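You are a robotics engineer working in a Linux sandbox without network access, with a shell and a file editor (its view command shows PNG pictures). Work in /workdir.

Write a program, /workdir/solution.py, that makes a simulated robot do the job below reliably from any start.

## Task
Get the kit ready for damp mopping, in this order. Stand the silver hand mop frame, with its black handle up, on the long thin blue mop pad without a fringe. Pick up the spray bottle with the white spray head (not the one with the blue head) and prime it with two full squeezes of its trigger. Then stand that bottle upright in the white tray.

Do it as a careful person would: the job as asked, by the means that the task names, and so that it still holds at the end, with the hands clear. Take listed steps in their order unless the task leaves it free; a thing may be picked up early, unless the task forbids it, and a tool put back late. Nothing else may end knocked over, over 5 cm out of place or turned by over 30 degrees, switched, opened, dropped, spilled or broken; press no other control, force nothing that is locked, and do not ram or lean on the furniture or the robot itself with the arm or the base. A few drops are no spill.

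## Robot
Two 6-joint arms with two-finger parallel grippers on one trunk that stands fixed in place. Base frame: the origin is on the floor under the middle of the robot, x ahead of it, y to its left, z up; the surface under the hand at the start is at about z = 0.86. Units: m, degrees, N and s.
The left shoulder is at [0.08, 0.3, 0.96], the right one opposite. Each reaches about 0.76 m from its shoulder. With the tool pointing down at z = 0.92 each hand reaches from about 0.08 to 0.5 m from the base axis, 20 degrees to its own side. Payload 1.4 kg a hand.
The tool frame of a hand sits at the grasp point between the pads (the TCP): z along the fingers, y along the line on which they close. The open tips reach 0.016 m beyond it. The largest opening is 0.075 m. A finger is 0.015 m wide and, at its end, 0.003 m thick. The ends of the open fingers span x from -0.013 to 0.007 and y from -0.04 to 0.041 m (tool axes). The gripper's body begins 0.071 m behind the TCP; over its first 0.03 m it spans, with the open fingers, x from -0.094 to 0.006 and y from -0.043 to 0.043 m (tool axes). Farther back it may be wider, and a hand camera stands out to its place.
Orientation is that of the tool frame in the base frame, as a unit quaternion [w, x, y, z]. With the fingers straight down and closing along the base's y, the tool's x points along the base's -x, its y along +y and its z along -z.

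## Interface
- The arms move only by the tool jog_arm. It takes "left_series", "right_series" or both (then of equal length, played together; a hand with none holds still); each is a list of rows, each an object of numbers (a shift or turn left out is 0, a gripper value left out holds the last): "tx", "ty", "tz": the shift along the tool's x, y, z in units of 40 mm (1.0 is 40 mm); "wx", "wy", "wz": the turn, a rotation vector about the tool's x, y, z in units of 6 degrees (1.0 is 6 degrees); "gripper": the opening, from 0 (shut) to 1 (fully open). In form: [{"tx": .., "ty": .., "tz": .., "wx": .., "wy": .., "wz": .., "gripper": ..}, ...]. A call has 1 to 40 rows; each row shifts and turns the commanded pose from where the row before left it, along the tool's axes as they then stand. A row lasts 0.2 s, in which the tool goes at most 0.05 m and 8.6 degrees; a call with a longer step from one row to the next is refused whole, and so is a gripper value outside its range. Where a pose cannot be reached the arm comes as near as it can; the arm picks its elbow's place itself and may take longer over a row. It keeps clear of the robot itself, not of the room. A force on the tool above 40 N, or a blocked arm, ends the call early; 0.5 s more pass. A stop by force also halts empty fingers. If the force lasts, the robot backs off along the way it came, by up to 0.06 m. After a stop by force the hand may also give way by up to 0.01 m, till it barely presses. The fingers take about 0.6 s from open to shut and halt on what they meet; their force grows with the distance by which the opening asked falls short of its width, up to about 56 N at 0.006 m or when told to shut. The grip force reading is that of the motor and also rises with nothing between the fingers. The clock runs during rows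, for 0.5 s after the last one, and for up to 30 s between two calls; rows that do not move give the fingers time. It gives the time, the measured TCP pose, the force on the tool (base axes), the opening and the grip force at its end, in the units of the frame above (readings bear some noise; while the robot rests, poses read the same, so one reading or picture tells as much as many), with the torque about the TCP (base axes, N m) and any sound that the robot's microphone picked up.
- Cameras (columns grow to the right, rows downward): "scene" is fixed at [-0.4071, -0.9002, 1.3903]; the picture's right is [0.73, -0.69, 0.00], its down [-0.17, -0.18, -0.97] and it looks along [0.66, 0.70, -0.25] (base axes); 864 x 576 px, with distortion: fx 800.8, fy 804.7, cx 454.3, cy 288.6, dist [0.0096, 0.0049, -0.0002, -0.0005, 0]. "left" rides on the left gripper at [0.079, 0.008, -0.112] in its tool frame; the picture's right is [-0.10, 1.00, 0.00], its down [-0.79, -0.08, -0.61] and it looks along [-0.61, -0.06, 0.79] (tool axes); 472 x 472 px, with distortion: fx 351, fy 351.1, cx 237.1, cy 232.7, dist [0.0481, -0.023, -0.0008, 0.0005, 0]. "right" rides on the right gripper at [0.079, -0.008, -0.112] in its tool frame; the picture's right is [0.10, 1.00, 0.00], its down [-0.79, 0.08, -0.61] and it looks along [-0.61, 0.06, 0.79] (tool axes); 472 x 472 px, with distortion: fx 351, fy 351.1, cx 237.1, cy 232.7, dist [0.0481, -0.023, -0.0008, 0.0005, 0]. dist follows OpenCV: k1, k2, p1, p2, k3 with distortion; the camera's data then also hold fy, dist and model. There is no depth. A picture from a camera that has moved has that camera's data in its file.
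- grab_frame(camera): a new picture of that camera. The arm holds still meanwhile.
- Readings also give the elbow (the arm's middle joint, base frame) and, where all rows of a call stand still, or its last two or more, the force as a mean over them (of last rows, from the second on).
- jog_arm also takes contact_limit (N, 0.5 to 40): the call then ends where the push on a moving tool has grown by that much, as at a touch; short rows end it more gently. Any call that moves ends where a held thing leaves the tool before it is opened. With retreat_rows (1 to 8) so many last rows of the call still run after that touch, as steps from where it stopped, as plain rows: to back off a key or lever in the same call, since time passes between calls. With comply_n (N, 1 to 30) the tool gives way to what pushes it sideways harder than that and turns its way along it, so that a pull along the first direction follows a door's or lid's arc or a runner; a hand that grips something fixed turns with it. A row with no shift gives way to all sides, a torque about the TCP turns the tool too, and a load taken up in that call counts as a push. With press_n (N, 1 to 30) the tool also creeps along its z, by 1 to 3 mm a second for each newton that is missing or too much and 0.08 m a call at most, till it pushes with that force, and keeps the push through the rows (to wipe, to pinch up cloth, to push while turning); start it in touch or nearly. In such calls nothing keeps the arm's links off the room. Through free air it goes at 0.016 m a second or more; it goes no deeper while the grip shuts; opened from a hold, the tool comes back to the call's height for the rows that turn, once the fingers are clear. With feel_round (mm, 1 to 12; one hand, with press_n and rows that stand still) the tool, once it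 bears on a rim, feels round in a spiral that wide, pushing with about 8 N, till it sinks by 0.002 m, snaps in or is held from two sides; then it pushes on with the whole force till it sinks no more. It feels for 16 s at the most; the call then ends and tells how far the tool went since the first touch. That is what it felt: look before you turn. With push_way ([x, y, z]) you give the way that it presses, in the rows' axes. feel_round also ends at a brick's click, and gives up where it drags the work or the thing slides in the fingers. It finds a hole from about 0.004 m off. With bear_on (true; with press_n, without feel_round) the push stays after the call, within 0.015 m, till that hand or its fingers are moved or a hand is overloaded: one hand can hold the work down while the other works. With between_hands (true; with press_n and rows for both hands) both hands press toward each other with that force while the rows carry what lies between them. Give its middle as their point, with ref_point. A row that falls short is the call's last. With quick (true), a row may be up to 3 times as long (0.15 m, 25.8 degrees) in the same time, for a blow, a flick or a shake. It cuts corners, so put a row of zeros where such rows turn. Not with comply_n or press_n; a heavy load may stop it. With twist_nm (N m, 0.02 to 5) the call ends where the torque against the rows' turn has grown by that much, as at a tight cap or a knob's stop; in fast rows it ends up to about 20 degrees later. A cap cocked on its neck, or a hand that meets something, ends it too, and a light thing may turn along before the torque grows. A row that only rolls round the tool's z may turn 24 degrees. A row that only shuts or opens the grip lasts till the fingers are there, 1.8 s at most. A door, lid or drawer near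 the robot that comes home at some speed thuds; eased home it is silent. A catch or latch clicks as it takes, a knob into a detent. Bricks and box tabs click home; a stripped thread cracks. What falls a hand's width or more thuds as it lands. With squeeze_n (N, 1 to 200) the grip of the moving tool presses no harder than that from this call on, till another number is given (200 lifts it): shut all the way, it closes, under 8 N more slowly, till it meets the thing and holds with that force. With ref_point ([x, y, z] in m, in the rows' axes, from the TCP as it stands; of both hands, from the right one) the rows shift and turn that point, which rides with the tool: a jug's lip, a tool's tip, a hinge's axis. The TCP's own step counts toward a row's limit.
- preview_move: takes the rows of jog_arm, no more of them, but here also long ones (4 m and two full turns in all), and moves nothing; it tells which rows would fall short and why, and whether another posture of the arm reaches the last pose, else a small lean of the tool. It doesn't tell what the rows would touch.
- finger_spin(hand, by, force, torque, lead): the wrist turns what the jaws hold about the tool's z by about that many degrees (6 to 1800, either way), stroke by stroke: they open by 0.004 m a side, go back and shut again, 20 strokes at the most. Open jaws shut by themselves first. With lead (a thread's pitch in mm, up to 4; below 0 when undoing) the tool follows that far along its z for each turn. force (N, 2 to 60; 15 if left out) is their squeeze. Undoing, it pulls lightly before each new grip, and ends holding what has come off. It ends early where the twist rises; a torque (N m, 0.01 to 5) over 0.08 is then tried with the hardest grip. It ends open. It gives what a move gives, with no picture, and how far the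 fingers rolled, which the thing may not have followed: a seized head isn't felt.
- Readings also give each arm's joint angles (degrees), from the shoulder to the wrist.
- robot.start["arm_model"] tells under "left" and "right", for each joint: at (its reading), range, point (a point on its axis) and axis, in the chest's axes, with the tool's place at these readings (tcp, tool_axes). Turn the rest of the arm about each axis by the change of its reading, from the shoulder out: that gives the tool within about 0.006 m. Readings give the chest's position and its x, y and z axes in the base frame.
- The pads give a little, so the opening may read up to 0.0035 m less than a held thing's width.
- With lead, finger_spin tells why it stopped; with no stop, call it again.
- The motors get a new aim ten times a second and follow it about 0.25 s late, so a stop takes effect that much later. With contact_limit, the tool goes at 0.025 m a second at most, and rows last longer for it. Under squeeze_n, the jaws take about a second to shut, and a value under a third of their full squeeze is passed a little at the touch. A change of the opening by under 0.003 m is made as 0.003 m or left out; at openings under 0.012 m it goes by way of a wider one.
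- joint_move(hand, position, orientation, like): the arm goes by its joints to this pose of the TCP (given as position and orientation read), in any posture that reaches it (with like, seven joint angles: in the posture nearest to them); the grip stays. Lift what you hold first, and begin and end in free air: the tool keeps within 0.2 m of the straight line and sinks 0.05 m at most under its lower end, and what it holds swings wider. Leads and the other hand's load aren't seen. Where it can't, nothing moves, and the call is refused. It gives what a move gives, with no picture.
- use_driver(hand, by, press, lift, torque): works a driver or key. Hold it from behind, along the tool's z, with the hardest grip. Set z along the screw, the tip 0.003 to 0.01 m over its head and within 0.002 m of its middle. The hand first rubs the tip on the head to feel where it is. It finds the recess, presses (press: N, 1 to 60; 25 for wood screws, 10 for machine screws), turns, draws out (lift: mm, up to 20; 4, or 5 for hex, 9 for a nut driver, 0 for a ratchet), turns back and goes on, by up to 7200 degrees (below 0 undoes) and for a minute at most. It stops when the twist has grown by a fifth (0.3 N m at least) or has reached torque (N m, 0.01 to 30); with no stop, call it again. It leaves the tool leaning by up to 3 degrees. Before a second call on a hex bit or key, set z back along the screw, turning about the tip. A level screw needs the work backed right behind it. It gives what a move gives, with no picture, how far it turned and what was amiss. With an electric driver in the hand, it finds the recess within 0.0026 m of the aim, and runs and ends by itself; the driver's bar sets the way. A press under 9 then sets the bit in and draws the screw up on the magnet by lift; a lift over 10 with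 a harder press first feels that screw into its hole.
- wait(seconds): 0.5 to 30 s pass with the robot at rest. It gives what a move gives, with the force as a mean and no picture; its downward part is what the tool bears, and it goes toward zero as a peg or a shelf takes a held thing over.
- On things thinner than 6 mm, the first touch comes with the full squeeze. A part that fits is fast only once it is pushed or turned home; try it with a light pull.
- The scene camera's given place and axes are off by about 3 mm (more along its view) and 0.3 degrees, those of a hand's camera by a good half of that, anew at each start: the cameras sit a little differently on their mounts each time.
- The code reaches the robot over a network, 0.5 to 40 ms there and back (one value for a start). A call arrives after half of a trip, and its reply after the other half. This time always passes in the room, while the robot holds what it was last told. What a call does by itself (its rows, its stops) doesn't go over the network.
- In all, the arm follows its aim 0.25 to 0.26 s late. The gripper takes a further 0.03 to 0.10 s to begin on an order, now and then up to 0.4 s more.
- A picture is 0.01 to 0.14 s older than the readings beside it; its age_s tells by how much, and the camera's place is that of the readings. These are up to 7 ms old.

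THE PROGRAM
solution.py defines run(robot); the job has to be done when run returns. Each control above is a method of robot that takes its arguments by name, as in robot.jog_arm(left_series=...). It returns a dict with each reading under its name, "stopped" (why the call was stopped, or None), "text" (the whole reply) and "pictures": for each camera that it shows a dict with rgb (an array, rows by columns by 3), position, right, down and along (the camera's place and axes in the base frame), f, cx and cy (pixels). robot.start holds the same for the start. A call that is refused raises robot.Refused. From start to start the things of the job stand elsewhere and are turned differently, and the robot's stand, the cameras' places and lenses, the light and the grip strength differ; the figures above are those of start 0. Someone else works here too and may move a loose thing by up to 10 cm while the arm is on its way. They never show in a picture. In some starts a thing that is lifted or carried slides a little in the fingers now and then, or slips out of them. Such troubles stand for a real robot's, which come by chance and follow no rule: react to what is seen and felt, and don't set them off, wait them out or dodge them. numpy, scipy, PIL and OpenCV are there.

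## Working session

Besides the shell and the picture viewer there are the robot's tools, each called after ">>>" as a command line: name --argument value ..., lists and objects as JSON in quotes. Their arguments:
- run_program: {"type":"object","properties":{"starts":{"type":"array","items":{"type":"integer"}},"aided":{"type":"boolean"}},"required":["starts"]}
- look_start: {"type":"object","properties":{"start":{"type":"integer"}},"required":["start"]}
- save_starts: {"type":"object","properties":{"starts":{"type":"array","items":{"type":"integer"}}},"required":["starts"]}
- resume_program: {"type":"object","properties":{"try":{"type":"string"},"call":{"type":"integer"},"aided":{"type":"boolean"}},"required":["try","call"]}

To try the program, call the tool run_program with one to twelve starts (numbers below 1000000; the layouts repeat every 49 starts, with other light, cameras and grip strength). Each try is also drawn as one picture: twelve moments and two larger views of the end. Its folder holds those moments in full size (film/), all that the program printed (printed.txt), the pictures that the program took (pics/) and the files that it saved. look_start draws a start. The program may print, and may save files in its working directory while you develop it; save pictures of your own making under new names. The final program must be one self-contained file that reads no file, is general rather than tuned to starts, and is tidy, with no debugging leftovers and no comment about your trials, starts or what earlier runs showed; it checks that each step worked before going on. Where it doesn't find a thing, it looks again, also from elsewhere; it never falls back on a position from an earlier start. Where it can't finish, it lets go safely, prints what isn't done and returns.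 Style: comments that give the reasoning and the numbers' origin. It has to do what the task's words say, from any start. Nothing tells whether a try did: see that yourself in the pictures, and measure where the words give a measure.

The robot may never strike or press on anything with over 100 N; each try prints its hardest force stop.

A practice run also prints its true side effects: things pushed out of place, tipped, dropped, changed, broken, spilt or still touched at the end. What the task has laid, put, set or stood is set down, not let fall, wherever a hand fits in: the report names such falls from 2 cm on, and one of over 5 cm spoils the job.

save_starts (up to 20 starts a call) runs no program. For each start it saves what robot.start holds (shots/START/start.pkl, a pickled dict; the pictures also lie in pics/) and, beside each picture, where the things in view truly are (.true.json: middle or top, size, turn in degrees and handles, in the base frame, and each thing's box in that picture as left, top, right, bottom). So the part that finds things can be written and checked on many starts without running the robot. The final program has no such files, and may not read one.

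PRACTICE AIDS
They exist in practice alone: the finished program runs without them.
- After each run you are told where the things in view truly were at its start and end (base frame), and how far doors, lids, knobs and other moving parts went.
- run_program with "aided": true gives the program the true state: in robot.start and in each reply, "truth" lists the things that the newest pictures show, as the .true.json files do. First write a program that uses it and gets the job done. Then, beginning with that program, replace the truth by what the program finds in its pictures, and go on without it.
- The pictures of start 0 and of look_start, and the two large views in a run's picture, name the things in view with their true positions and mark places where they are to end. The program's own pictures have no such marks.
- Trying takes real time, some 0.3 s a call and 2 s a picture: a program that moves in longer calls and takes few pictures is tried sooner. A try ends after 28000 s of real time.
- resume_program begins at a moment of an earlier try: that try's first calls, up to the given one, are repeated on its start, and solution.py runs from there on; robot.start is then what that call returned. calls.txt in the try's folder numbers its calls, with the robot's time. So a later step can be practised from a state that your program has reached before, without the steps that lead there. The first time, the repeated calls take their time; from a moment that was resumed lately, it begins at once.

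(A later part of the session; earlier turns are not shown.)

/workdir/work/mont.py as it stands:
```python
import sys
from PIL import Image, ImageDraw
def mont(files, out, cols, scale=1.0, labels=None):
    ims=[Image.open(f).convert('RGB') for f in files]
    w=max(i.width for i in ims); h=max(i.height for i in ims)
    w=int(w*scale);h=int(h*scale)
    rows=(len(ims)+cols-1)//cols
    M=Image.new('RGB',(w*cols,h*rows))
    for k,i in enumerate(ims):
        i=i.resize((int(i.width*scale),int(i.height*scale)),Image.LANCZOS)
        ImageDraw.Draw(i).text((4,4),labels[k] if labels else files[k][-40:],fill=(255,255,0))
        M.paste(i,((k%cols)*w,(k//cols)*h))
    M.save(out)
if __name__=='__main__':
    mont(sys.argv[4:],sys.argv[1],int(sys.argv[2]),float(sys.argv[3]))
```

View /workdir/work/m1.png

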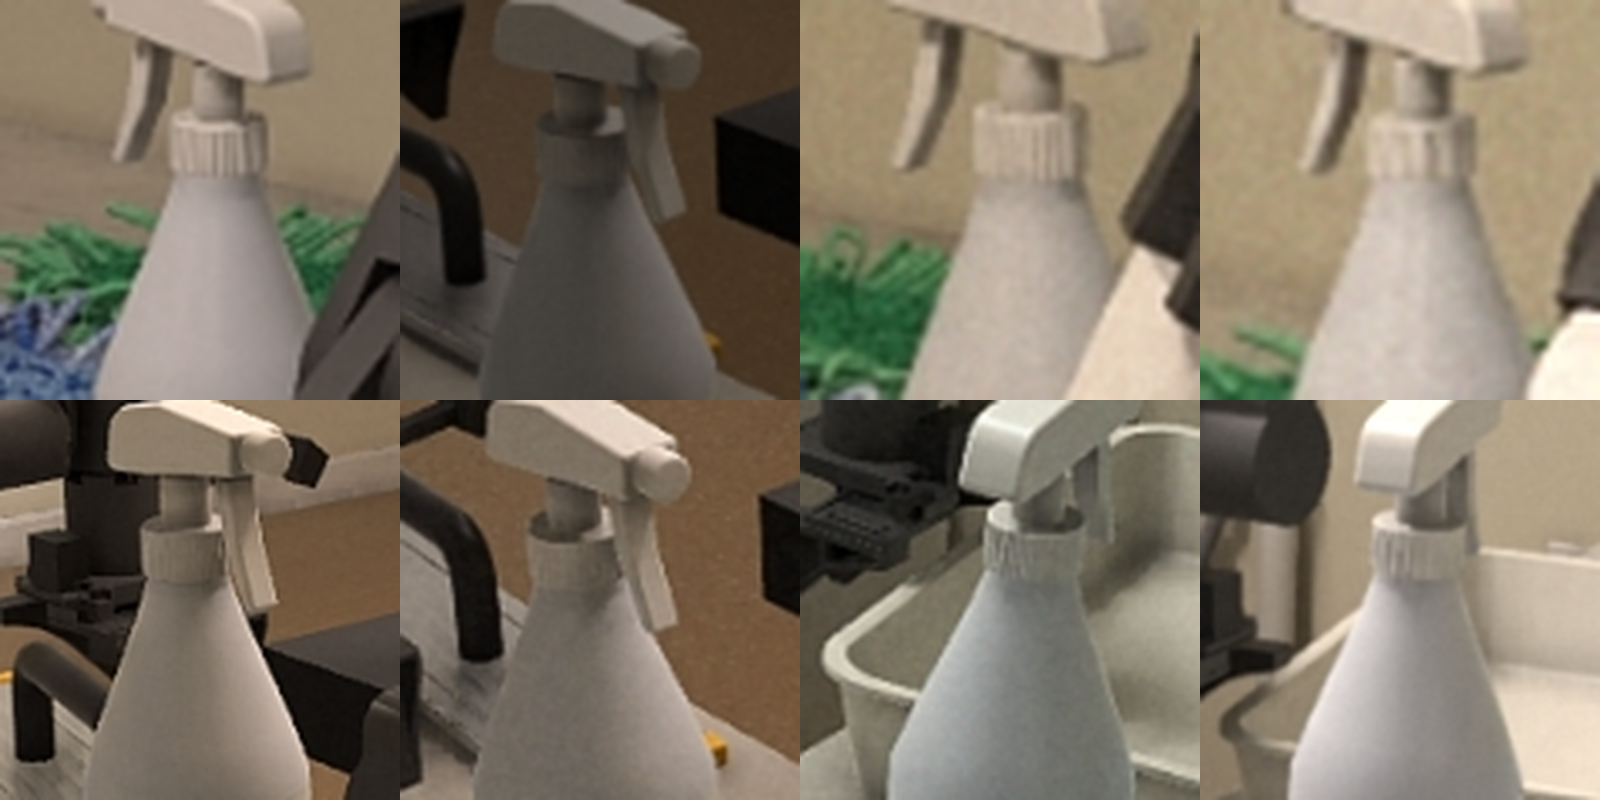

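```bash
cd /workdir; cat > solution.py <<'E'
import numpy as np, pickle, os
from scipy.spatial.transform import Rotation as Rot
np.set_printoptions(precision=4,suppress=True,linewidth=150)
def tool(az,pitch,roll=0):
    R0=np.array([[0,0,1],[0,1,0],[-1,0,0.]])
    return Rot.from_euler('ZY',[az,pitch],degrees=True).as_matrix()@R0@Rot.from_euler('z',roll,degrees=True).as_matrix()
def pose(r,h):
    w,x,y,z=r[h+'_orientation']
    return np.array(r[h+'_position']),Rot.from_quat([x,y,z,w]).as_matrix()
def rows(p,R,P,Q,step=0.03,turn=6,g=None):
    rv=Rot.from_matrix(R.T@Q).as_rotvec()
    n=max(1,int(np.ceil(max(np.linalg.norm(P-p)/step,np.degrees(np.linalg.norm(rv))/turn))))
    out=[]
    for k in range(n):
        Rk=R@Rot.from_rotvec(rv*k/n).as_matrix()
        t=Rk.T@(P-p)/n/0.04; w=np.degrees(rv)/n/6
        d=dict(zip(['tx','ty','tz','wx','wy','wz'],map(float,[*t,*w])))
        if g is not None: d['gripper']=g
        out.append(d)
    return out
def run(robot):
    r=robot.start
    print(os.getcwd(), dir(robot))
    T={t['name']:t for t in r['truth']}
    cmd={h:pose(r,h) for h in ('left','right')}
    log=[]
    def go(h,P,Q,**k):
        nonlocal r
        P=np.array(P,float)
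        r=robot.jog_arm(**{h+'_series':rows(*pose(r,h),P,Q,**k)})
        p,R=pose(r,h)
        print(h,'t',r['t'],'to',P,'err',(p-P)*1000,np.degrees(Rot.from_matrix(R@Q.T).as_rotvec()),r['stopped'],r[h+'_wrist_force'],list(r.get('pictures',{})))
    def pic(c):
        x=robot.grab_frame(camera=c); log.append(x); print(x.keys(), x['text'][:300]) if len(log)==1 else None
    B=np.array(T['disinfectant spray bottle']['centre'])
    p,R=pose(r,'left'); go('left',p+[0,0,.13],R)
    print(r['text'])
    p,R=pose(r,'right'); go('right',p+[0,0,.13],R)
    go('left',[.35,.3,1.15],tool(0,50)); pic('left')
    go('right',[.35,-.3,1.15],tool(0,50)); pic('right'); pic('scene')
    go('left',[.42,.1,1.1],tool(0,10)); pic('left')
    go('left',[B[0]-.10,B[1],1.1],tool(0,10)); pic('left')
    go('left',[B[0]-.04,B[1],1.1],tool(0,25)); pic('left')
    go('left',[B[0]-.04,B[1],1.1],tool(0,25)); pic('left')
    go('left',[B[0]-.04,B[1],1.06],tool(0,0)); pic('left'); pic('scene')
    go('left',[B[0]-.1,B[1]+.1,1.1],tool(-20,15))
    go('left',[B[0],B[1]+.11,1.1],tool(-90,25)); pic('left')
    go('right',[B[0],B[1]-.08,1.1],tool(90,25)); pic('right'); pic('scene'); pic('left')
    pickle.dump(log,open('log.pkl','wb'))
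E
```

```text
(no output)
```

>>> run_program --starts '[0]' --aided true

```text
start 0: the program ran to its end; ended at 21 s after 25 calls; force stops 0; side effects: none; picture: runs/004_start0/film.png
truly, at the start (base frame, m): hand mop frame middle [0.382, -0.201, 0.902], turned 92.0 degrees; damp mop pad middle [0.6, -0.26, 0.865], its own corners [[0.539, -0.061, 0.865], [0.526, -0.454, 0.865], [0.661, -0.459, 0.865], [0.674, -0.066, 0.865]], 100% lying open; disinfectant spray bottle middle [0.55, 0.06, 0.975], turned -90.0 degrees; trigger middle [0.55, 0.097, 1.094], turned to -0.0 degrees (shut 0.0, open 20.0); soaking tray middle [0.487, 0.375, 0.895], turned 11.0 degrees; high absorbency mop pad middle [0.75, 0.32, 0.871], its own corners [[0.673, 0.517, 0.871], [0.687, 0.118, 0.871], [0.827, 0.123, 0.871], [0.813, 0.522, 0.871]], 100% lying open; glove drawer middle [0.54, -0.507, 0.719], slid to 0.0 (shut 0.0, open 0.4); brush drawer middle [0.54, 0.05, 0.719], slid to 0.0 (shut 0.0, open 0.4); spray head middle [0.55, 0.071, 1.011], turned -90.0 degrees; pad drawer middle [0.54, 0.607, 0.719], slid to 0.0 (shut 0.0, open 0.4); sponge middle [0.76, -0.55, 0.876]
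truly, at the end (base frame, m): hand mop frame middle [0.382, -0.201, 0.902], turned 92.0 degrees; damp mop pad middle [0.6, -0.26, 0.865], its own corners [[0.539, -0.061, 0.865], [0.526, -0.454, 0.865], [0.661, -0.459, 0.865], [0.674, -0.066, 0.865]], 100% lying open; disinfectant spray bottle middle [0.55, 0.06, 0.975], turned -90.0 degrees; trigger middle [0.55, 0.097, 1.094], turned to -0.0 degrees (shut 0.0, open 20.0); soaking tray middle [0.487, 0.375, 0.895], turned 11.0 degrees; spray head middle [0.55, 0.071, 1.011], turned -90.0 degrees; high absorbency mop pad middle [0.75, 0.32, 0.871], its own corners [[0.673, 0.517, 0.871], [0.687, 0.118, 0.871], [0.827, 0.123, 0.871], [0.813, 0.522, 0.871]], 100% lying open; brush drawer middle [0.54, 0.05, 0.719], slid to 0.0 (shut 0.0, open 0.4)
truly, parts that move: trigger turns from 0 (shut) to 20 (open) degrees: -0 at the start, -0 to -0 on the way, -0 at the end; glove drawer slides from 0 (shut) to 400 (open) mm: 0 at the start, 0 to 0 on the way, 0 at the end; brush drawer slides from 0 (shut) to 400 (open) mm: 0 at the start, 0 to 0 on the way, 0 at the end; pad drawer slides from 0 (shut) to 400 (open) mm: 0 at the start, 0 to 0 on the way, 0 at the end
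lt__', '__module__', '__ne__', '__new__', '__reduce__', '__reduce_ex__', '__repr__', '__setattr__', '__sizeof__', '__static_attributes__', '__str__', '__subclasshook__', '__weakref__', '_answer', '_n', 'start']
left t 0.9 to [0.4964 0.3037 1.0137] err [  1.3   0.7 -85. ] [ 0.1148 -0.8025  0.112 ] None [-2.7, 0.4, -0.4] []
t: 0.9
left_position: [0.4977, 0.3044, 0.9287]
left_orientation: [0.005, -0.001, 1.0, 0.004]
left_wrist_force: [-2.7, 0.4, -0.4]
left_ft_torque: [0.04, -0.05, -0.01]
left_finger_gap: 0.0749
left_grip_force: 0.1
left_joint angles: [-0.4, 53.5, 0.0, 38.2, 87.6, 90.4, -0.3]
left_elbow: [0.292, 0.3009, 1.117]
left hand out of reach, approached as far as the arm can: row 2 (row 2: joint 4 at its end (1 is at the shoulder); short by 0.009 m and 0.0 degrees)
right_position: [0.4976, -0.3034, 0.8838]
right_orientation: [0.001, -0.001, 1.0, -0.003]
right_wrist_force: [0.2, -0.5, -0.4]
right_ft_torque: [0.04, -0.02, 0.02]
right_finger_gap: 0.0749
right_grip_force: 0.0
right_joint angles: [-0.3, 52.3, 0.0, 50.8, 76.8, 90.3, -0.3]
right_elbow: [0.2889, -0.301, 1.121]
left joints allow a turn about the tool's z of: [120.0, -120.0]
chest position: [-0.0001, -0.0001, 0.9601]
chest axes: [[1.0, 0.0, 0.0], [0.0, 1.0, 0.0], [0.0, 0.0, 1.0]]
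right t 1.9 to [ 0.4976 -0.3034  1.0138] err [  2.1  -0.2 -84.3] [-0.1137 -0.8026 -0.1123] None [-9.8, 0.5, -2.9] []
left t 4.2 to [0.35 0.3  1.15] err [ 0.2 -0.4 -4.2] [ 0.0392  1.1009 -0.1077] None [-1.8, 1.6, -5.3] []
dict_keys(['stopped', 'text', 'taken', 'truth', 'pictures']) taken
right t 6.5 to [ 0.35 -0.3   1.15] err [ 0.7  0.7 -1.6] [-0.186   0.7386  0.1761] None [2.1, -1.2, 2.7] []
left t 8.7 to [0.42 0.1  1.1 ] err [-2.1 -0.2 10. ] [-0.762  -0.5064 -0.3401] None [-0.2, 0.7, 2.7] []
left t 9.7 to [0.45 0.06 1.1 ] err [-0.   3.4 -7.9] [0.66   0.5503 0.105 ] None [-3.3, 5.0, -3.6] []
left t 10.8 to [0.51 0.06 1.1 ] err [ 2.3 -1.8  5.9] [ 0.1933 -0.918   0.1231] None [-5.9, 5.0, -4.3] []
left t 11.6 to [0.51 0.06 1.1 ] err [ 0.6 -1.3 -1. ] [ 0.2548 -0.0918  0.0265] None [3.3, -3.4, 3.7] []
left t 13.2 to [0.51 0.06 1.06] err [-0.6  0.8  5.4] [-1.2966  0.1621  0.1621] None [0.8, 0.7, 4.0] []
left t 14.8 to [0.45 0.16 1.1 ] err [ -0.6  -1.4 -12.2] [0.6945 0.9752 0.212 ] None [-2.9, -0.4, -3.9] []
left t 17.7 to [0.55 0.17 1.1 ] err [-16.7  -4.3  10.3] [-0.7764 -2.472   9.5599] None [-7.7, -1.9, -3.4] []
right t 21.3 to [ 0.55 -0.02  1.1 ] err [-18.  -31.1   7.7] [-1.632   1.7411 -9.378 ] None [-5.5, -1.6, -2.3] []
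```

```bash
cd /workdir; ls -R runs/004_start0 | head -80; cat runs/004_start0/calls.txt | cut -c1-200 | head -8; head -c 600 runs/004_start0/printed.txt; python3 work/mont.py work/m1.png 4 1 runs/004_start0/pics/*{left,right}.png
```

```text
runs/004_start0:
calls.txt
film
film.png
log.pkl
pics
printed.txt
solution.py

runs/004_start0/film:
00_0s.png
01_7s.png
02_7s.png
03_7s.png
04_13s.png
05_13s.png
06_13s.png
07_13s.png
08_21s.png
09_21s.png
10_21s.png
11_21s.png

runs/004_start0/pics:
000_left.json
000_left.png
000_right.json
000_right.png
000_scene.json
000_scene.png
004_left.json
004_left.png
007_right.json
007_right.png
008_scene.json
008_scene.png
010_left.json
010_left.png
012_left.json
012_left.png
014_left.json
014_left.png
016_left.json
016_left.png
019_left.json
019_left.png
020_scene.json
020_scene.png
023_left.json
023_left.png
026_right.json
026_right.png
027_scene.json
027_scene.png
028_left.json
028_left.png
1 0.9 s jog_arm
2 1.9 s jog_arm
3 4.2 s jog_arm
4 4.2 s grab_frame
5 6.5 s jog_arm
6 6.6 s grab_frame
7 6.6 s grab_frame
8 8.7 s jog_arm
/workdir/runs/004_start0 ['Refused', '__class__', '__delattr__', '__dict__', '__dir__', '__doc__', '__eq__', '__firstlineno__', '__format__', '__ge__', '__getattr__', '__getattribute__', '__getstate__', '__gt__', '__hash__', '__init__', '__init_subclass__', '__le__', '__lt__', '__module__', '__ne__', '__new__', '__reduce__', '__reduce_ex__', '__repr__', '__setattr__', '__sizeof__', '__static_attributes__', '__str__', '__subclasshook__', '__weakref__', '_answer', '_n', 'start']
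left t 0.9 to [0.4964 0.3037 1.0137] err [  1.3   0.7 -85. ] [ 0.1148 -0.8025  0.112 ] None [-2.7, 0.4, -0.4] []
t: 0.
```

View /workdir/work/m1.png

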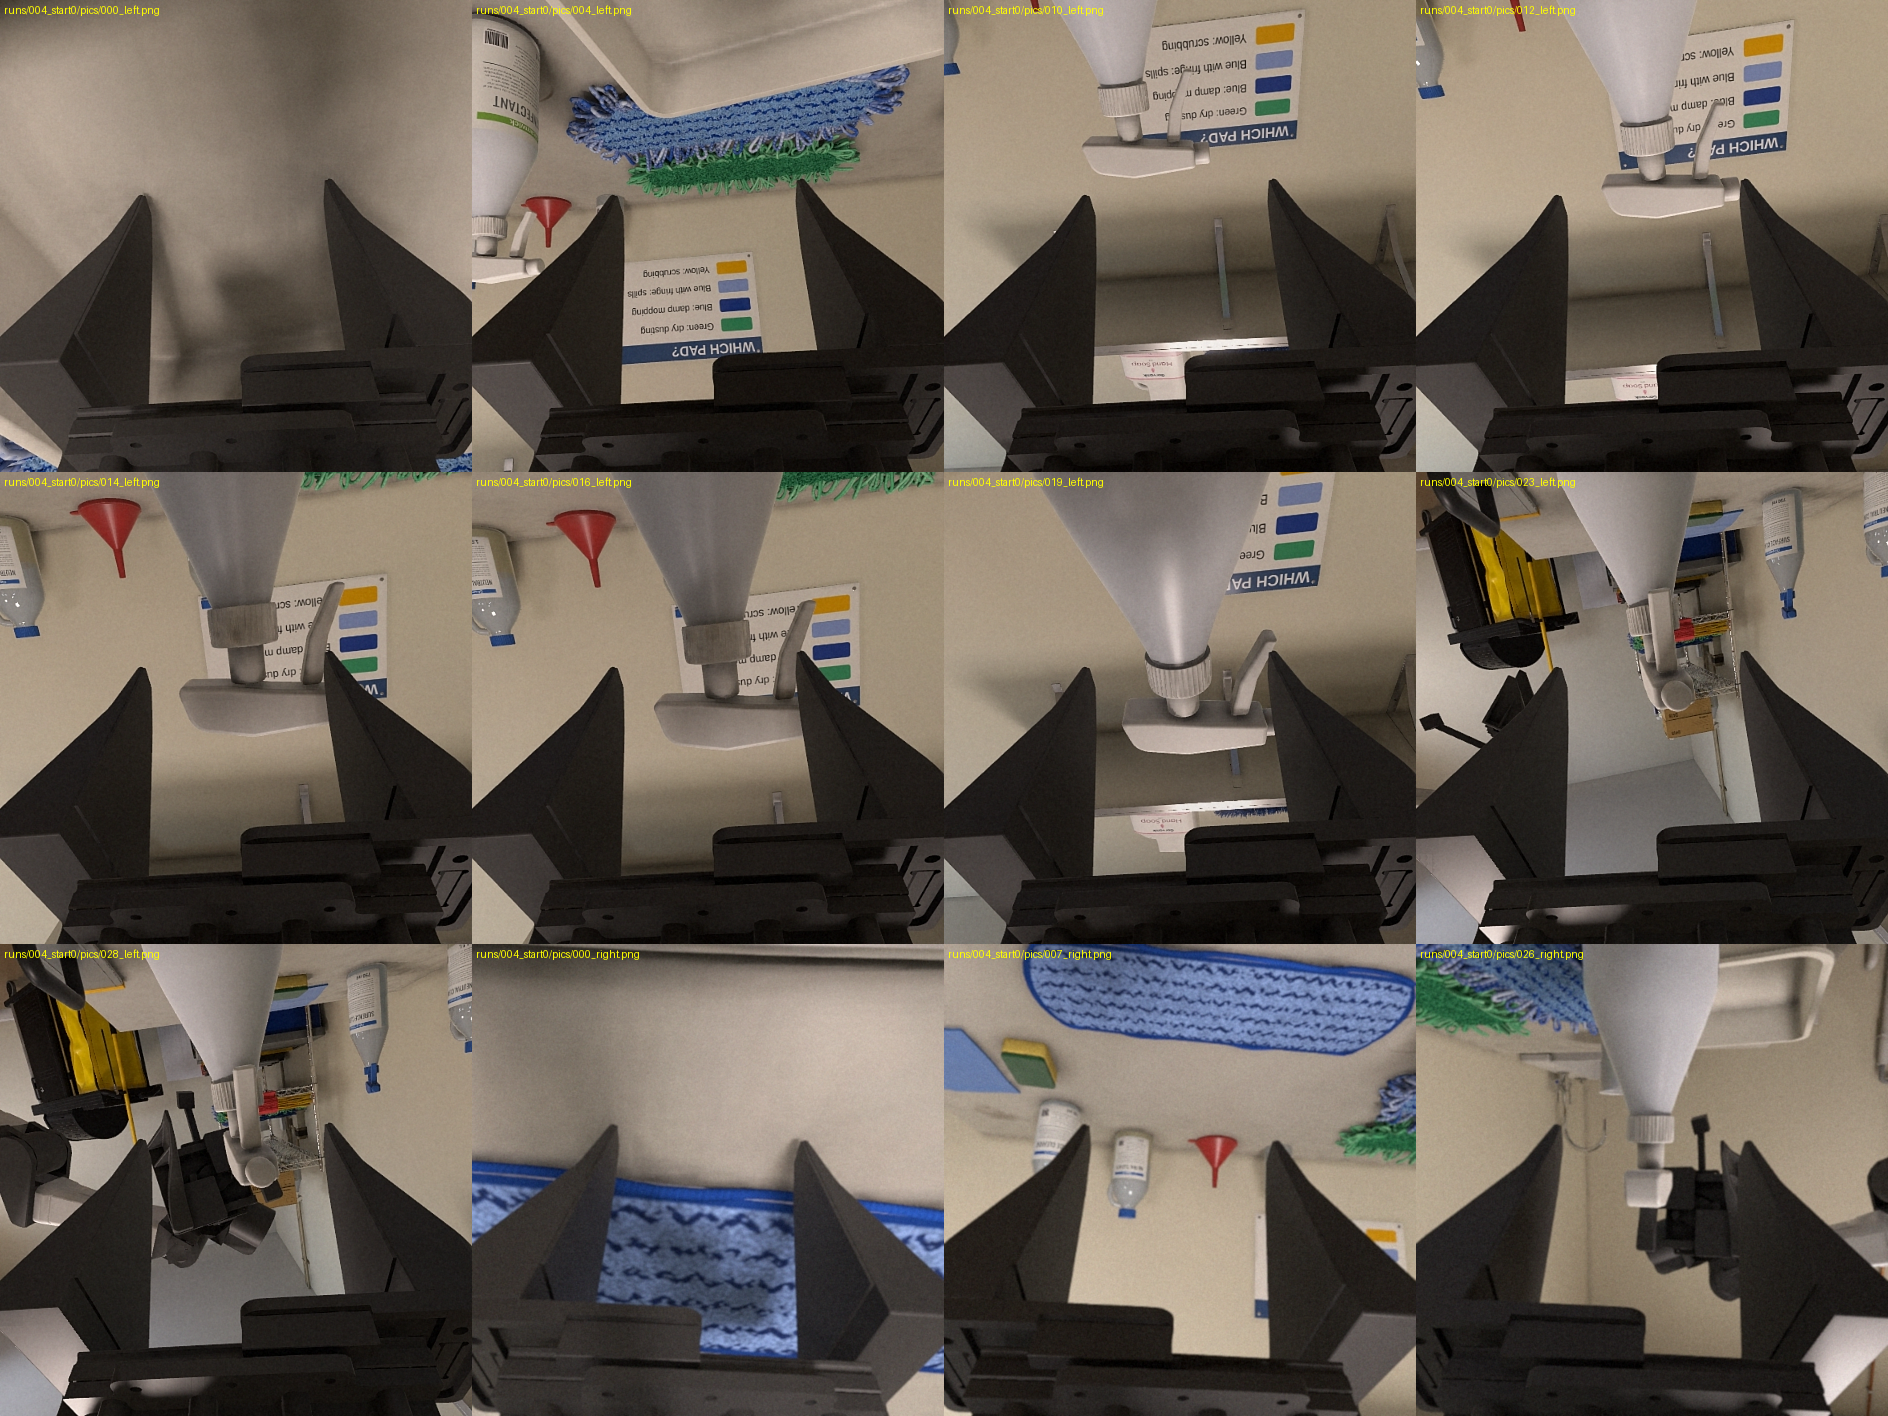

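```bash
cd /workdir; python3 - <<'E'
from PIL import Image
d='runs/004_start0/pics/'
M=Image.new('RGB',(1900,950))
a=Image.open(d+'016_left.png').crop((150,60,386,296)).resize((944,944),Image.BICUBIC)
M.paste(a,(0,0))
b=Image.open(d+'027_scene.png').crop((320,100,680,460)).resize((944,944),Image.BICUBIC)
M.paste(b,(950,0))
M.save('work/m1.png')
import pickle
L=pickle.load(open('runs/004_start0/log.pkl','rb'))
print(L[3]['text']); print(L[3]['taken']); print(L[3]['truth'])
E
cat runs/004_start0/pics/016_left.json
```

```text
taken

[{'name': 'hand mop frame', 'centre': [0.382, -0.201, 0.902], 'size': [0.44, 0.088, 0.085], 'yaw': 92.0, 'tilt': 0, 'foot_top_z': [0.86, 0.945], 'handles': [[0.382, -0.201, 0.93]]}, {'name': 'damp mop pad', 'centre': [0.6, -0.26, 0.865], 'corners': [[0.67, -0.056, 0.865], [0.544, -0.052, 0.865], [0.53, -0.464, 0.865], [0.656, -0.468, 0.865]], 'top_z': 0.865, 'own_corners': [[0.539, -0.061, 0.865], [0.526, -0.454, 0.865], [0.661, -0.459, 0.865], [0.674, -0.066, 0.865]], 'lies_open': 1.0}, {'name': 'disinfectant spray bottle', 'centre': [0.55, 0.06, 0.975], 'size': [0.086, 0.082, 0.23], 'yaw': -90.0, 'tilt': 0, 'foot_top_z': [0.86, 1.09]}, {'name': 'trigger', 'centre': [0.55, 0.097, 1.094], 'moves': 'turns', 'axis': [-1.0, 0.0, 0.0], 'pivot': [0.55, 0.09, 1.117], 'now': -0.0, 'shut_open': [0.0, 20.0]}, {'name': 'soaking tray', 'centre': [0.487, 0.375, 0.895], 'size': [0.23, 0.36, 0.07], 'yaw': 11.0, 'tilt': 0, 'foot_top_z': [0.86, 0.93]}, {'name': 'spray head', 'centre': [0.55, 0.071, 1.011], 'size': [0.092, 0.033, 0.256], 'yaw': -90.0, 'tilt': 0, 'foot_top_z': [0.883, 1.139]}, {'name': 'brush drawer', 'centre': [0.54, 0.05, 0.719], 'handles': [[0.322, 0.05, 0.725]], 'moves': 'slides', 'axis': [-1.0, 0.0, 0.0], 'now': 0.0, 'shut_open': [0.0, 0.4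]}]
{"position": [0.3749, 0.0663, 1.0735], "right": [0.0404, 0.9948, 0.0929], "down": [-0.2237, -0.0815, 0.9712], "along": [0.9738, -0.06, 0.2193], "f": 351.0, "cx": 237.1, "cy": 232.7, "fy": 351.1, "dist": [0.0481, -0.023, -0.0008, 0.0005, 0], "model": "radial", "age_s": 0.044}
```

View /workdir/work/m1.png

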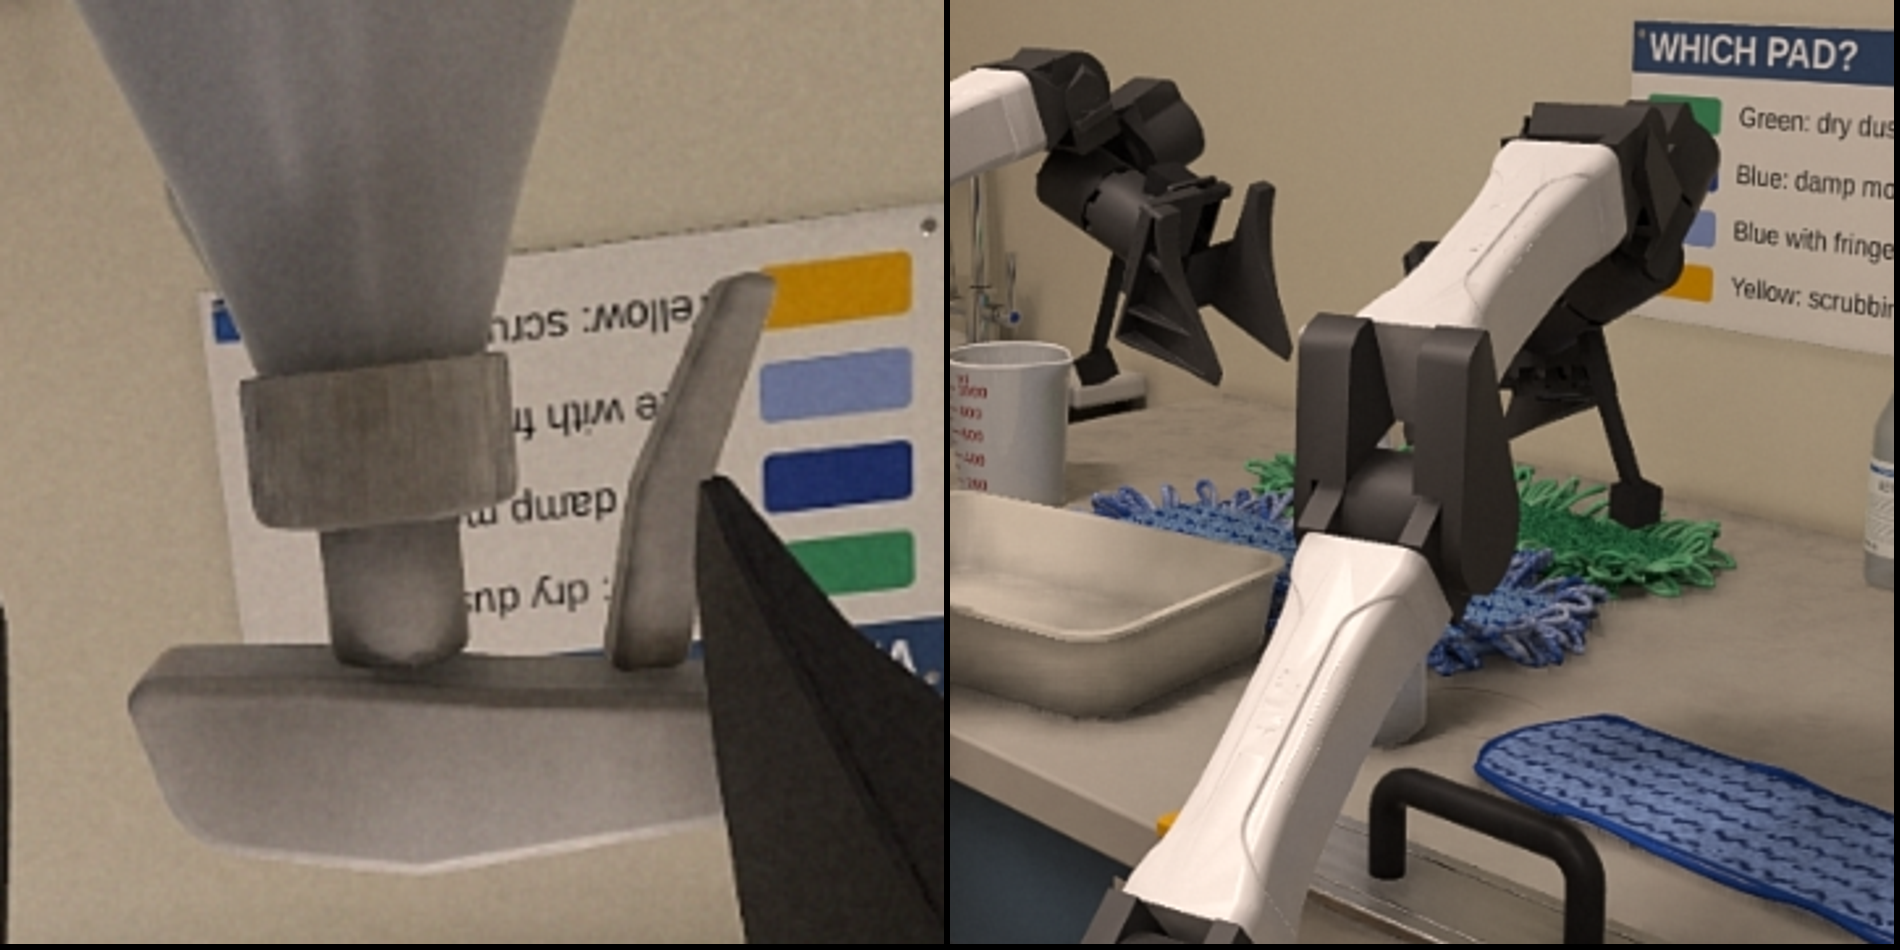

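```bash
cd /workdir; cat > work/cam.py <<'E'
import numpy as np, json, cv2
from PIL import Image
def load(p):
    c=json.load(open(p[:-4]+'.json')); c={k:(np.array(v) if isinstance(v,list) else v) for k,v in c.items()}
    c['rgb']=np.array(Image.open(p).convert('RGB')); return c
def proj(c,P):
    P=np.asarray(P,float); d=P-c['position']
    z=d@c['along']; x=d@c['right']/z; y=d@c['down']/z
    k1,k2,p1,p2,k3=c['dist']; r=x*x+y*y; g=1+r*(k1+r*(k2+r*k3))
    u=x*g+2*p1*x*y+p2*(r+2*x*x); v=y*g+p1*(r+2*y*y)+2*p2*x*y
    return np.stack([c['f']*u+c['cx'],c['fy']*v+c['cy']],-1)
def rect(c,o,a,b,ra,rb,res,grid=None):
    A,B=np.meshgrid(np.arange(ra[0],ra[1],res),np.arange(rb[1],rb[0],-res))
    P=np.array(o)+A[...,None]*np.array(a)+B[...,None]*np.array(b)
    uv=proj(c,P).astype(np.float32)
    im=cv2.remap(c['rgb'],uv[...,0],uv[...,1],cv2.INTER_CUBIC)
    im[(P-c['position'])@c['along']<0]=0
    if grid:
        ov=im.copy()
        for v in np.arange(np.ceil(ra[0]/grid)*grid,ra[1],grid):
            x=int(round((v-ra[0])/res)); cv2.line(ov,(x,0),(x,im.shape[0]),(255,0,0),1); cv2.putText(im,'%.0f'%(v*1000),(x+2,12),0,.4,(255,255,0))
        for v in np.arange(np.ceil(rb[0]/grid)*grid,rb[1],grid):
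            y=int(round((rb[1]-v)/res)); cv2.line(ov,(0,y),(im.shape[1],y),(255,0,0),1); cv2.putText(im,'%.0f'%(v*1000),(2,y-2),0,.4,(255,255,0))
        im=cv2.addWeighted(im,.7,ov,.3,0)
    return im
E
python3 - <<'E'
import sys; sys.path.insert(0,'work')
from cam import *
d='runs/004_start0/pics/'
ims=[rect(load(d+f),[.55,.06,.86],[0,1,0],[0,0,1],(-.06,.09),(.13,.30),.00024,.01) for f in ['016_left.png','012_left.png','000_scene.png']]
Image.fromarray(np.hstack(ims)).save('work/m1.png')
ims=[rect(load(d+'026_right.png'),[.55,.06,.86],[1,0,0],[0,0,1],(-.08,.08),(-.01,.30),.0004,.01),rect(load('shots/16/pics/000_scene.png'),[.6,.01,.86],[.875,.485,0],[0,0,1],(-.08,.08),(-.01,.30),.0004,.01),rect(load('shots/44/pics/000_scene.png'),[.6,.01,.86],[.89,.456,0],[0,0,1],(-.08,.08),(-.01,.30),.0004,.01),rect(load('shots/7/pics/000_scene.png'),[.6,.01,.86],[.797,-.604,0],[0,0,1],(-.08,.08),(-.01,.30),.0004,.01)]
Image.fromarray(np.hstack(ims)).save('work/m2.png')
E
```

```text
(no output)
```

View /workdir/work/m1.png

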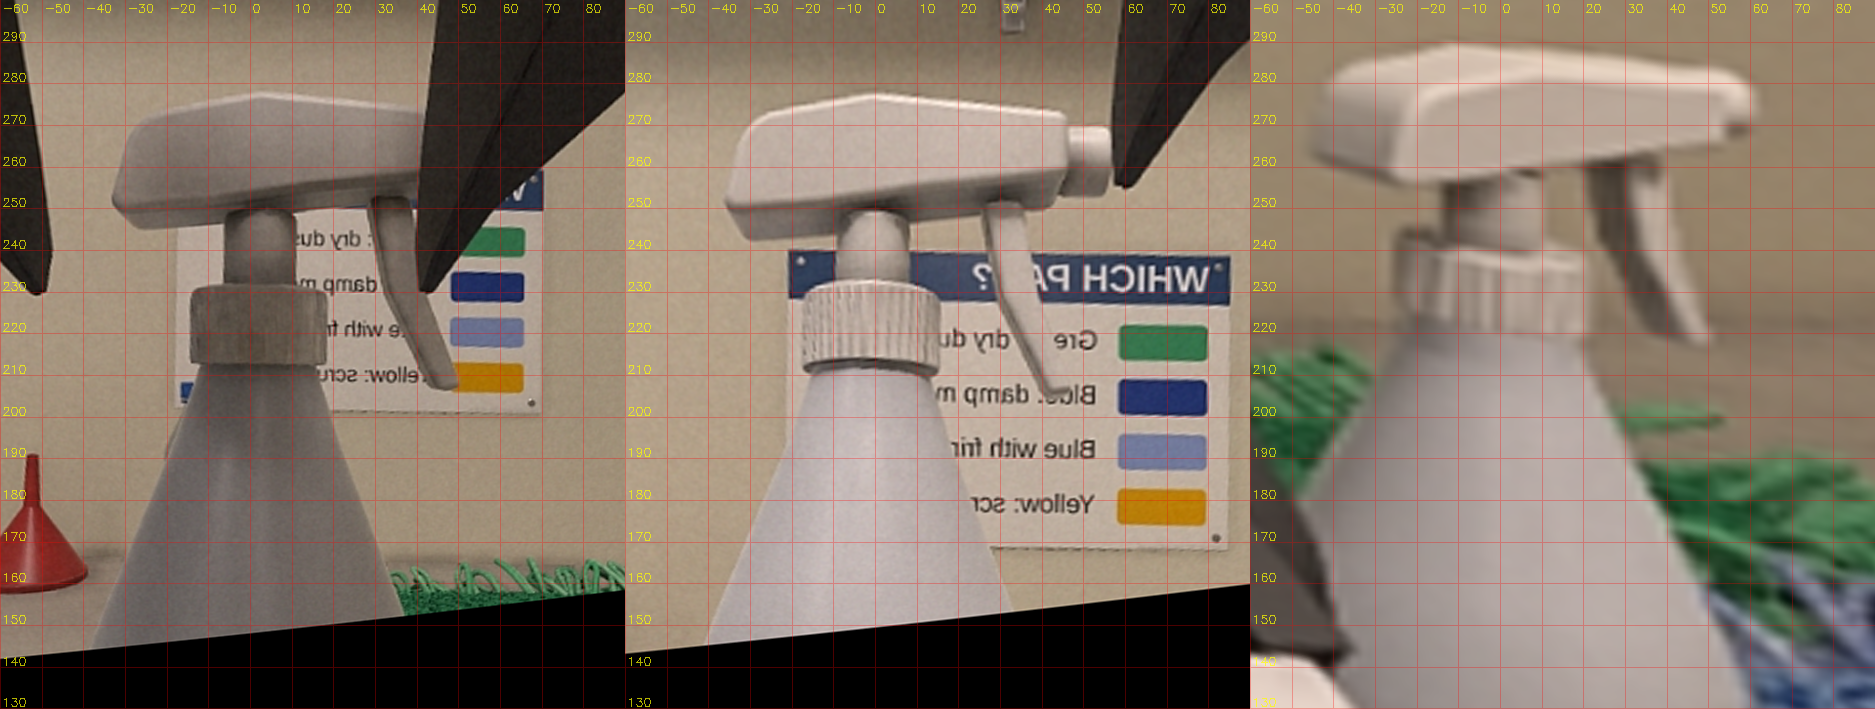

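View /workdir/work/m2.png

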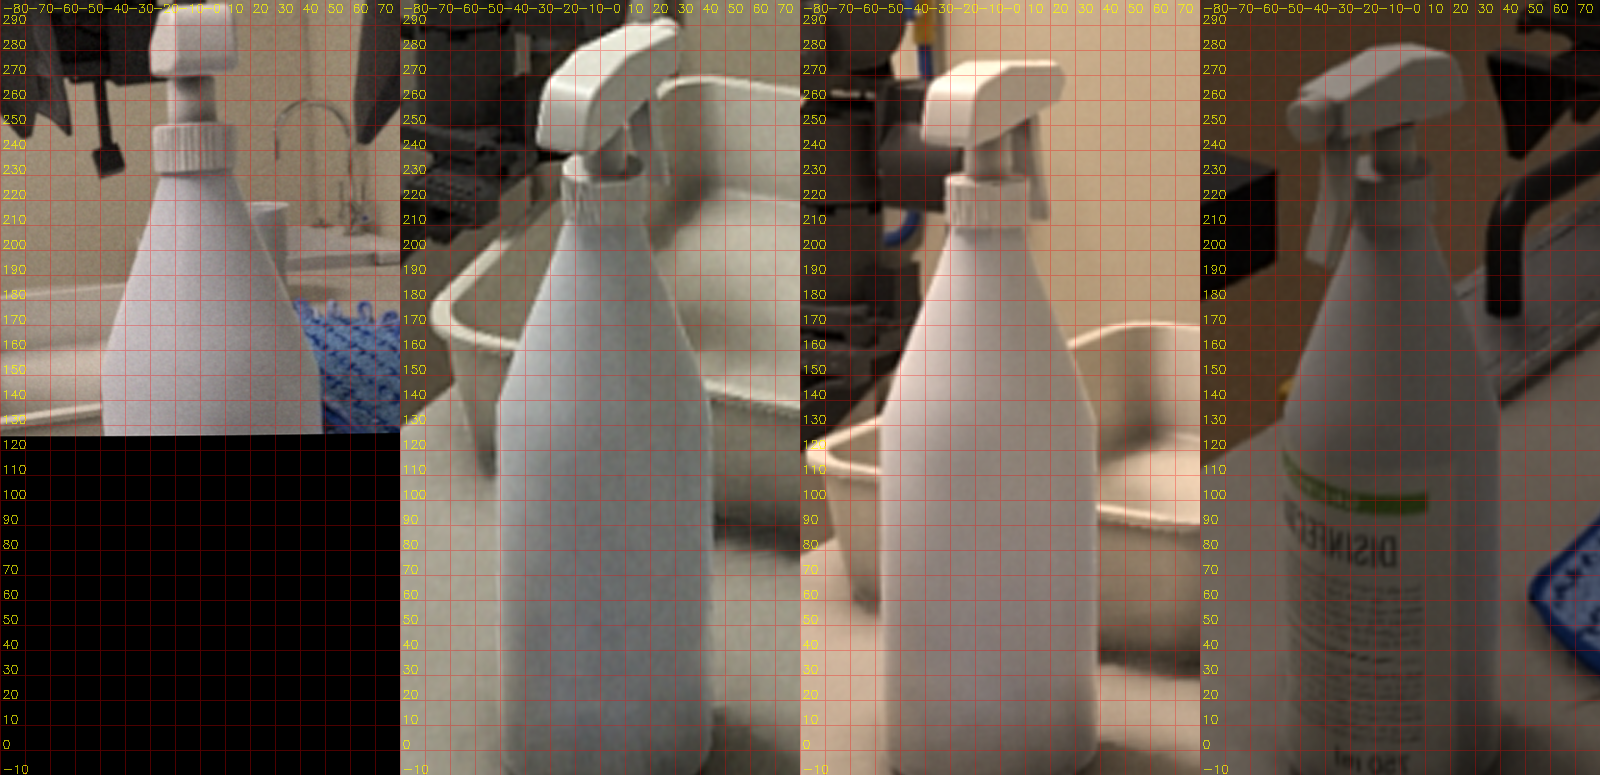

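```bash
cd /workdir; cat > work/dev.py <<'E'
import numpy as np, pickle, os
from scipy.spatial.transform import Rotation as Rot
np.set_printoptions(precision=3,suppress=True,linewidth=170)
def tool(az,pitch,roll=0):
    R0=np.array([[0,0,1],[0,1,0],[-1,0,0.]])
    return Rot.from_euler('ZY',[az,pitch],degrees=True).as_matrix()@R0@Rot.from_euler('z',roll,degrees=True).as_matrix()
def pose(r,h):
    w,x,y,z=r[h+'_orientation']
    return np.array(r[h+'_position']),Rot.from_quat([x,y,z,w]).as_matrix()
def rows(p,R,P,Q,step=0.03,turn=6,g=None,hold=0):
    rv=Rot.from_matrix(R.T@Q).as_rotvec()
    n=max(1,int(np.ceil(max(np.linalg.norm(P-p)/step,np.degrees(np.linalg.norm(rv))/turn))))
    out=[]
    for k in range(n):
        Rk=R@Rot.from_rotvec(rv*k/n).as_matrix()
        t=Rk.T@(P-p)/n/0.04; w=np.degrees(rv)/n/6
        d=dict(zip(['tx','ty','tz','wx','wy','wz'],map(float,[*t,*w])))
        if g is not None: d['gripper']=g
        out.append(d)
    return out+[{'tx':0.0}]*hold
class Dev:
    def __init__(s,robot):
        s.robot=robot; s.r=robot.start; s.cmd={h:pose(s.r,h) for h in ('left','right')}; s.log=[]
        s.T={t['name']:t for t in s.r.get('truth',[])}
    def go(s,h,P,Q=None,step=.03,turn=6,g=None,hold=0,meas=False,**k):
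        P=np.array(P,float); Q=s.cmd[h][1] if Q is None else Q
        s.r=r=s.robot.jog_arm(**{h+'_series':rows(*(pose(s.r,h) if meas else s.cmd[h]),P,Q,step,turn,g,hold)},**k)
        s.cmd[h]=(P,Q)
        p,R=pose(r,h)
        extra=[l for l in r['text'].split('\n') if not (l.startswith(('left_','right_','chest','t:')) or 'joints allow' in l)]
        print(h[0],'t',r['t'],P,'err',np.round((p-P)*1000,1),np.round(np.degrees(Rot.from_matrix(R@Q.T).as_rotvec()),1),r['stopped'] or '',r[h+'_wrist_force'],'gap',r[h+'_finger_gap'],r[h+'_grip_force'],*extra)
        return r
    def grip(s,h,g,n=4,**k):
        return s.go(h,s.cmd[h][0],g=g,hold=n,**k)
    def pic(s,c,show=()):
        x=s.robot.grab_frame(camera=c); s.log.append((c,x,s.r))
        for t in x.get('truth',[]): s.T[t['name']]=t
        for n in show:
            t=s.T[n]; print('   ',n,{k:v for k,v in t.items() if k in('centre','yaw','tilt','now','foot_top_z')})
        return x
    def save(s): pickle.dump(s.log,open('log.pkl','wb'))
E
cat > solution.py <<'E'
import sys; sys.path.insert(0,'/workdir/work')
from dev import *
def run(robot):
    d=Dev(robot); T=d.T
    for h,s in(('left',1),('right',-1)):
        p,R=d.cmd[h]; d.go(h,p+[-.0,0,.035]); d.go(h,p+[-.0,0,.13],tool(0,65))
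    d.go('left',[.3,.35,1.1],tool(0,60))
    for i in range(3): d.go('left',[.3,.35,1.1])
    for i in range(5): d.go('left',[.3,.35,1.1+.003*(i+1)])
    for i in range(5): d.go('left',[.3,.35+.003*(i+1),1.115])
    d.go('right',[.25,-.3,1.08],tool(0,90)); d.pic('right')
    F=np.array(T['hand mop frame']['handles'][0]); yaw=(T['hand mop frame']['yaw'])%180-90
    Pd=np.array(T['damp mop pad']['centre'])
    pitch=60
    d.go('right',F+[-.04,0,.1],tool(yaw,pitch,-90)); d.pic('right')
    d.go('right',F+[-.02,0,.04],tool(yaw,pitch,-90)); d.pic('right')
    d.go('right',F+[0,0,.002],tool(yaw,pitch,-90),step=.015); d.pic('right')
    d.grip('right',0); d.pic('scene',['hand mop frame'])
    d.go('right',F+[0,0,.05],step=.015); d.pic('scene',['hand mop frame']); d.pic('right')
    d.go('right',[Pd[0],Pd[1],.98],tool(-2,pitch,-90),step=.02); d.pic('scene',['hand mop frame']); d.pic('right')
    d.go('right',[Pd[0],Pd[1],.955],step=.01); d.pic('scene',['hand mop frame']); d.pic('right')
    d.go('right',[Pd[0],Pd[1],.935],step=.01); d.pic('scene',['hand mop frame'])
    d.grip('right',1); d.pic('scene',['hand mop frame'])
    d.go('right',[Pd[0]-.05,Pd[1],1.03]); d.pic('right')
    d.go('right',[.3,-.35,1.1],tool(0,60))
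    B=np.array(T['disinfectant spray bottle']['centre']); 
    d.go('left',[B[0]-.12,B[1],1.06],tool(0,10)); d.pic('left')
    d.go('left',[B[0]-.06,B[1],1.05],tool(0,0)); d.pic('left')
    d.go('left',[B[0],B[1],1.045],step=.015); d.pic('left')
    S=['disinfectant spray bottle','trigger']
    d.grip('left',0); d.pic('left'); d.pic('scene',S)
    d.go('left',[B[0],B[1],1.09],step=.01); d.pic('left'); d.pic('scene',S)
    d.go('left',[.48,B[1],1.09],tool(-80,0),step=.015,turn=4); d.pic('left'); d.pic('scene',S)
    d.go('right',[.48,B[1]-.15,1.12],tool(90,10)); d.pic('right')
    d.go('right',[.49,B[1]-.06,1.12],tool(100,10)); d.pic('right'); d.pic('left'); d.pic('scene',S)
    d.save()
E
```

```text
(no output)
```

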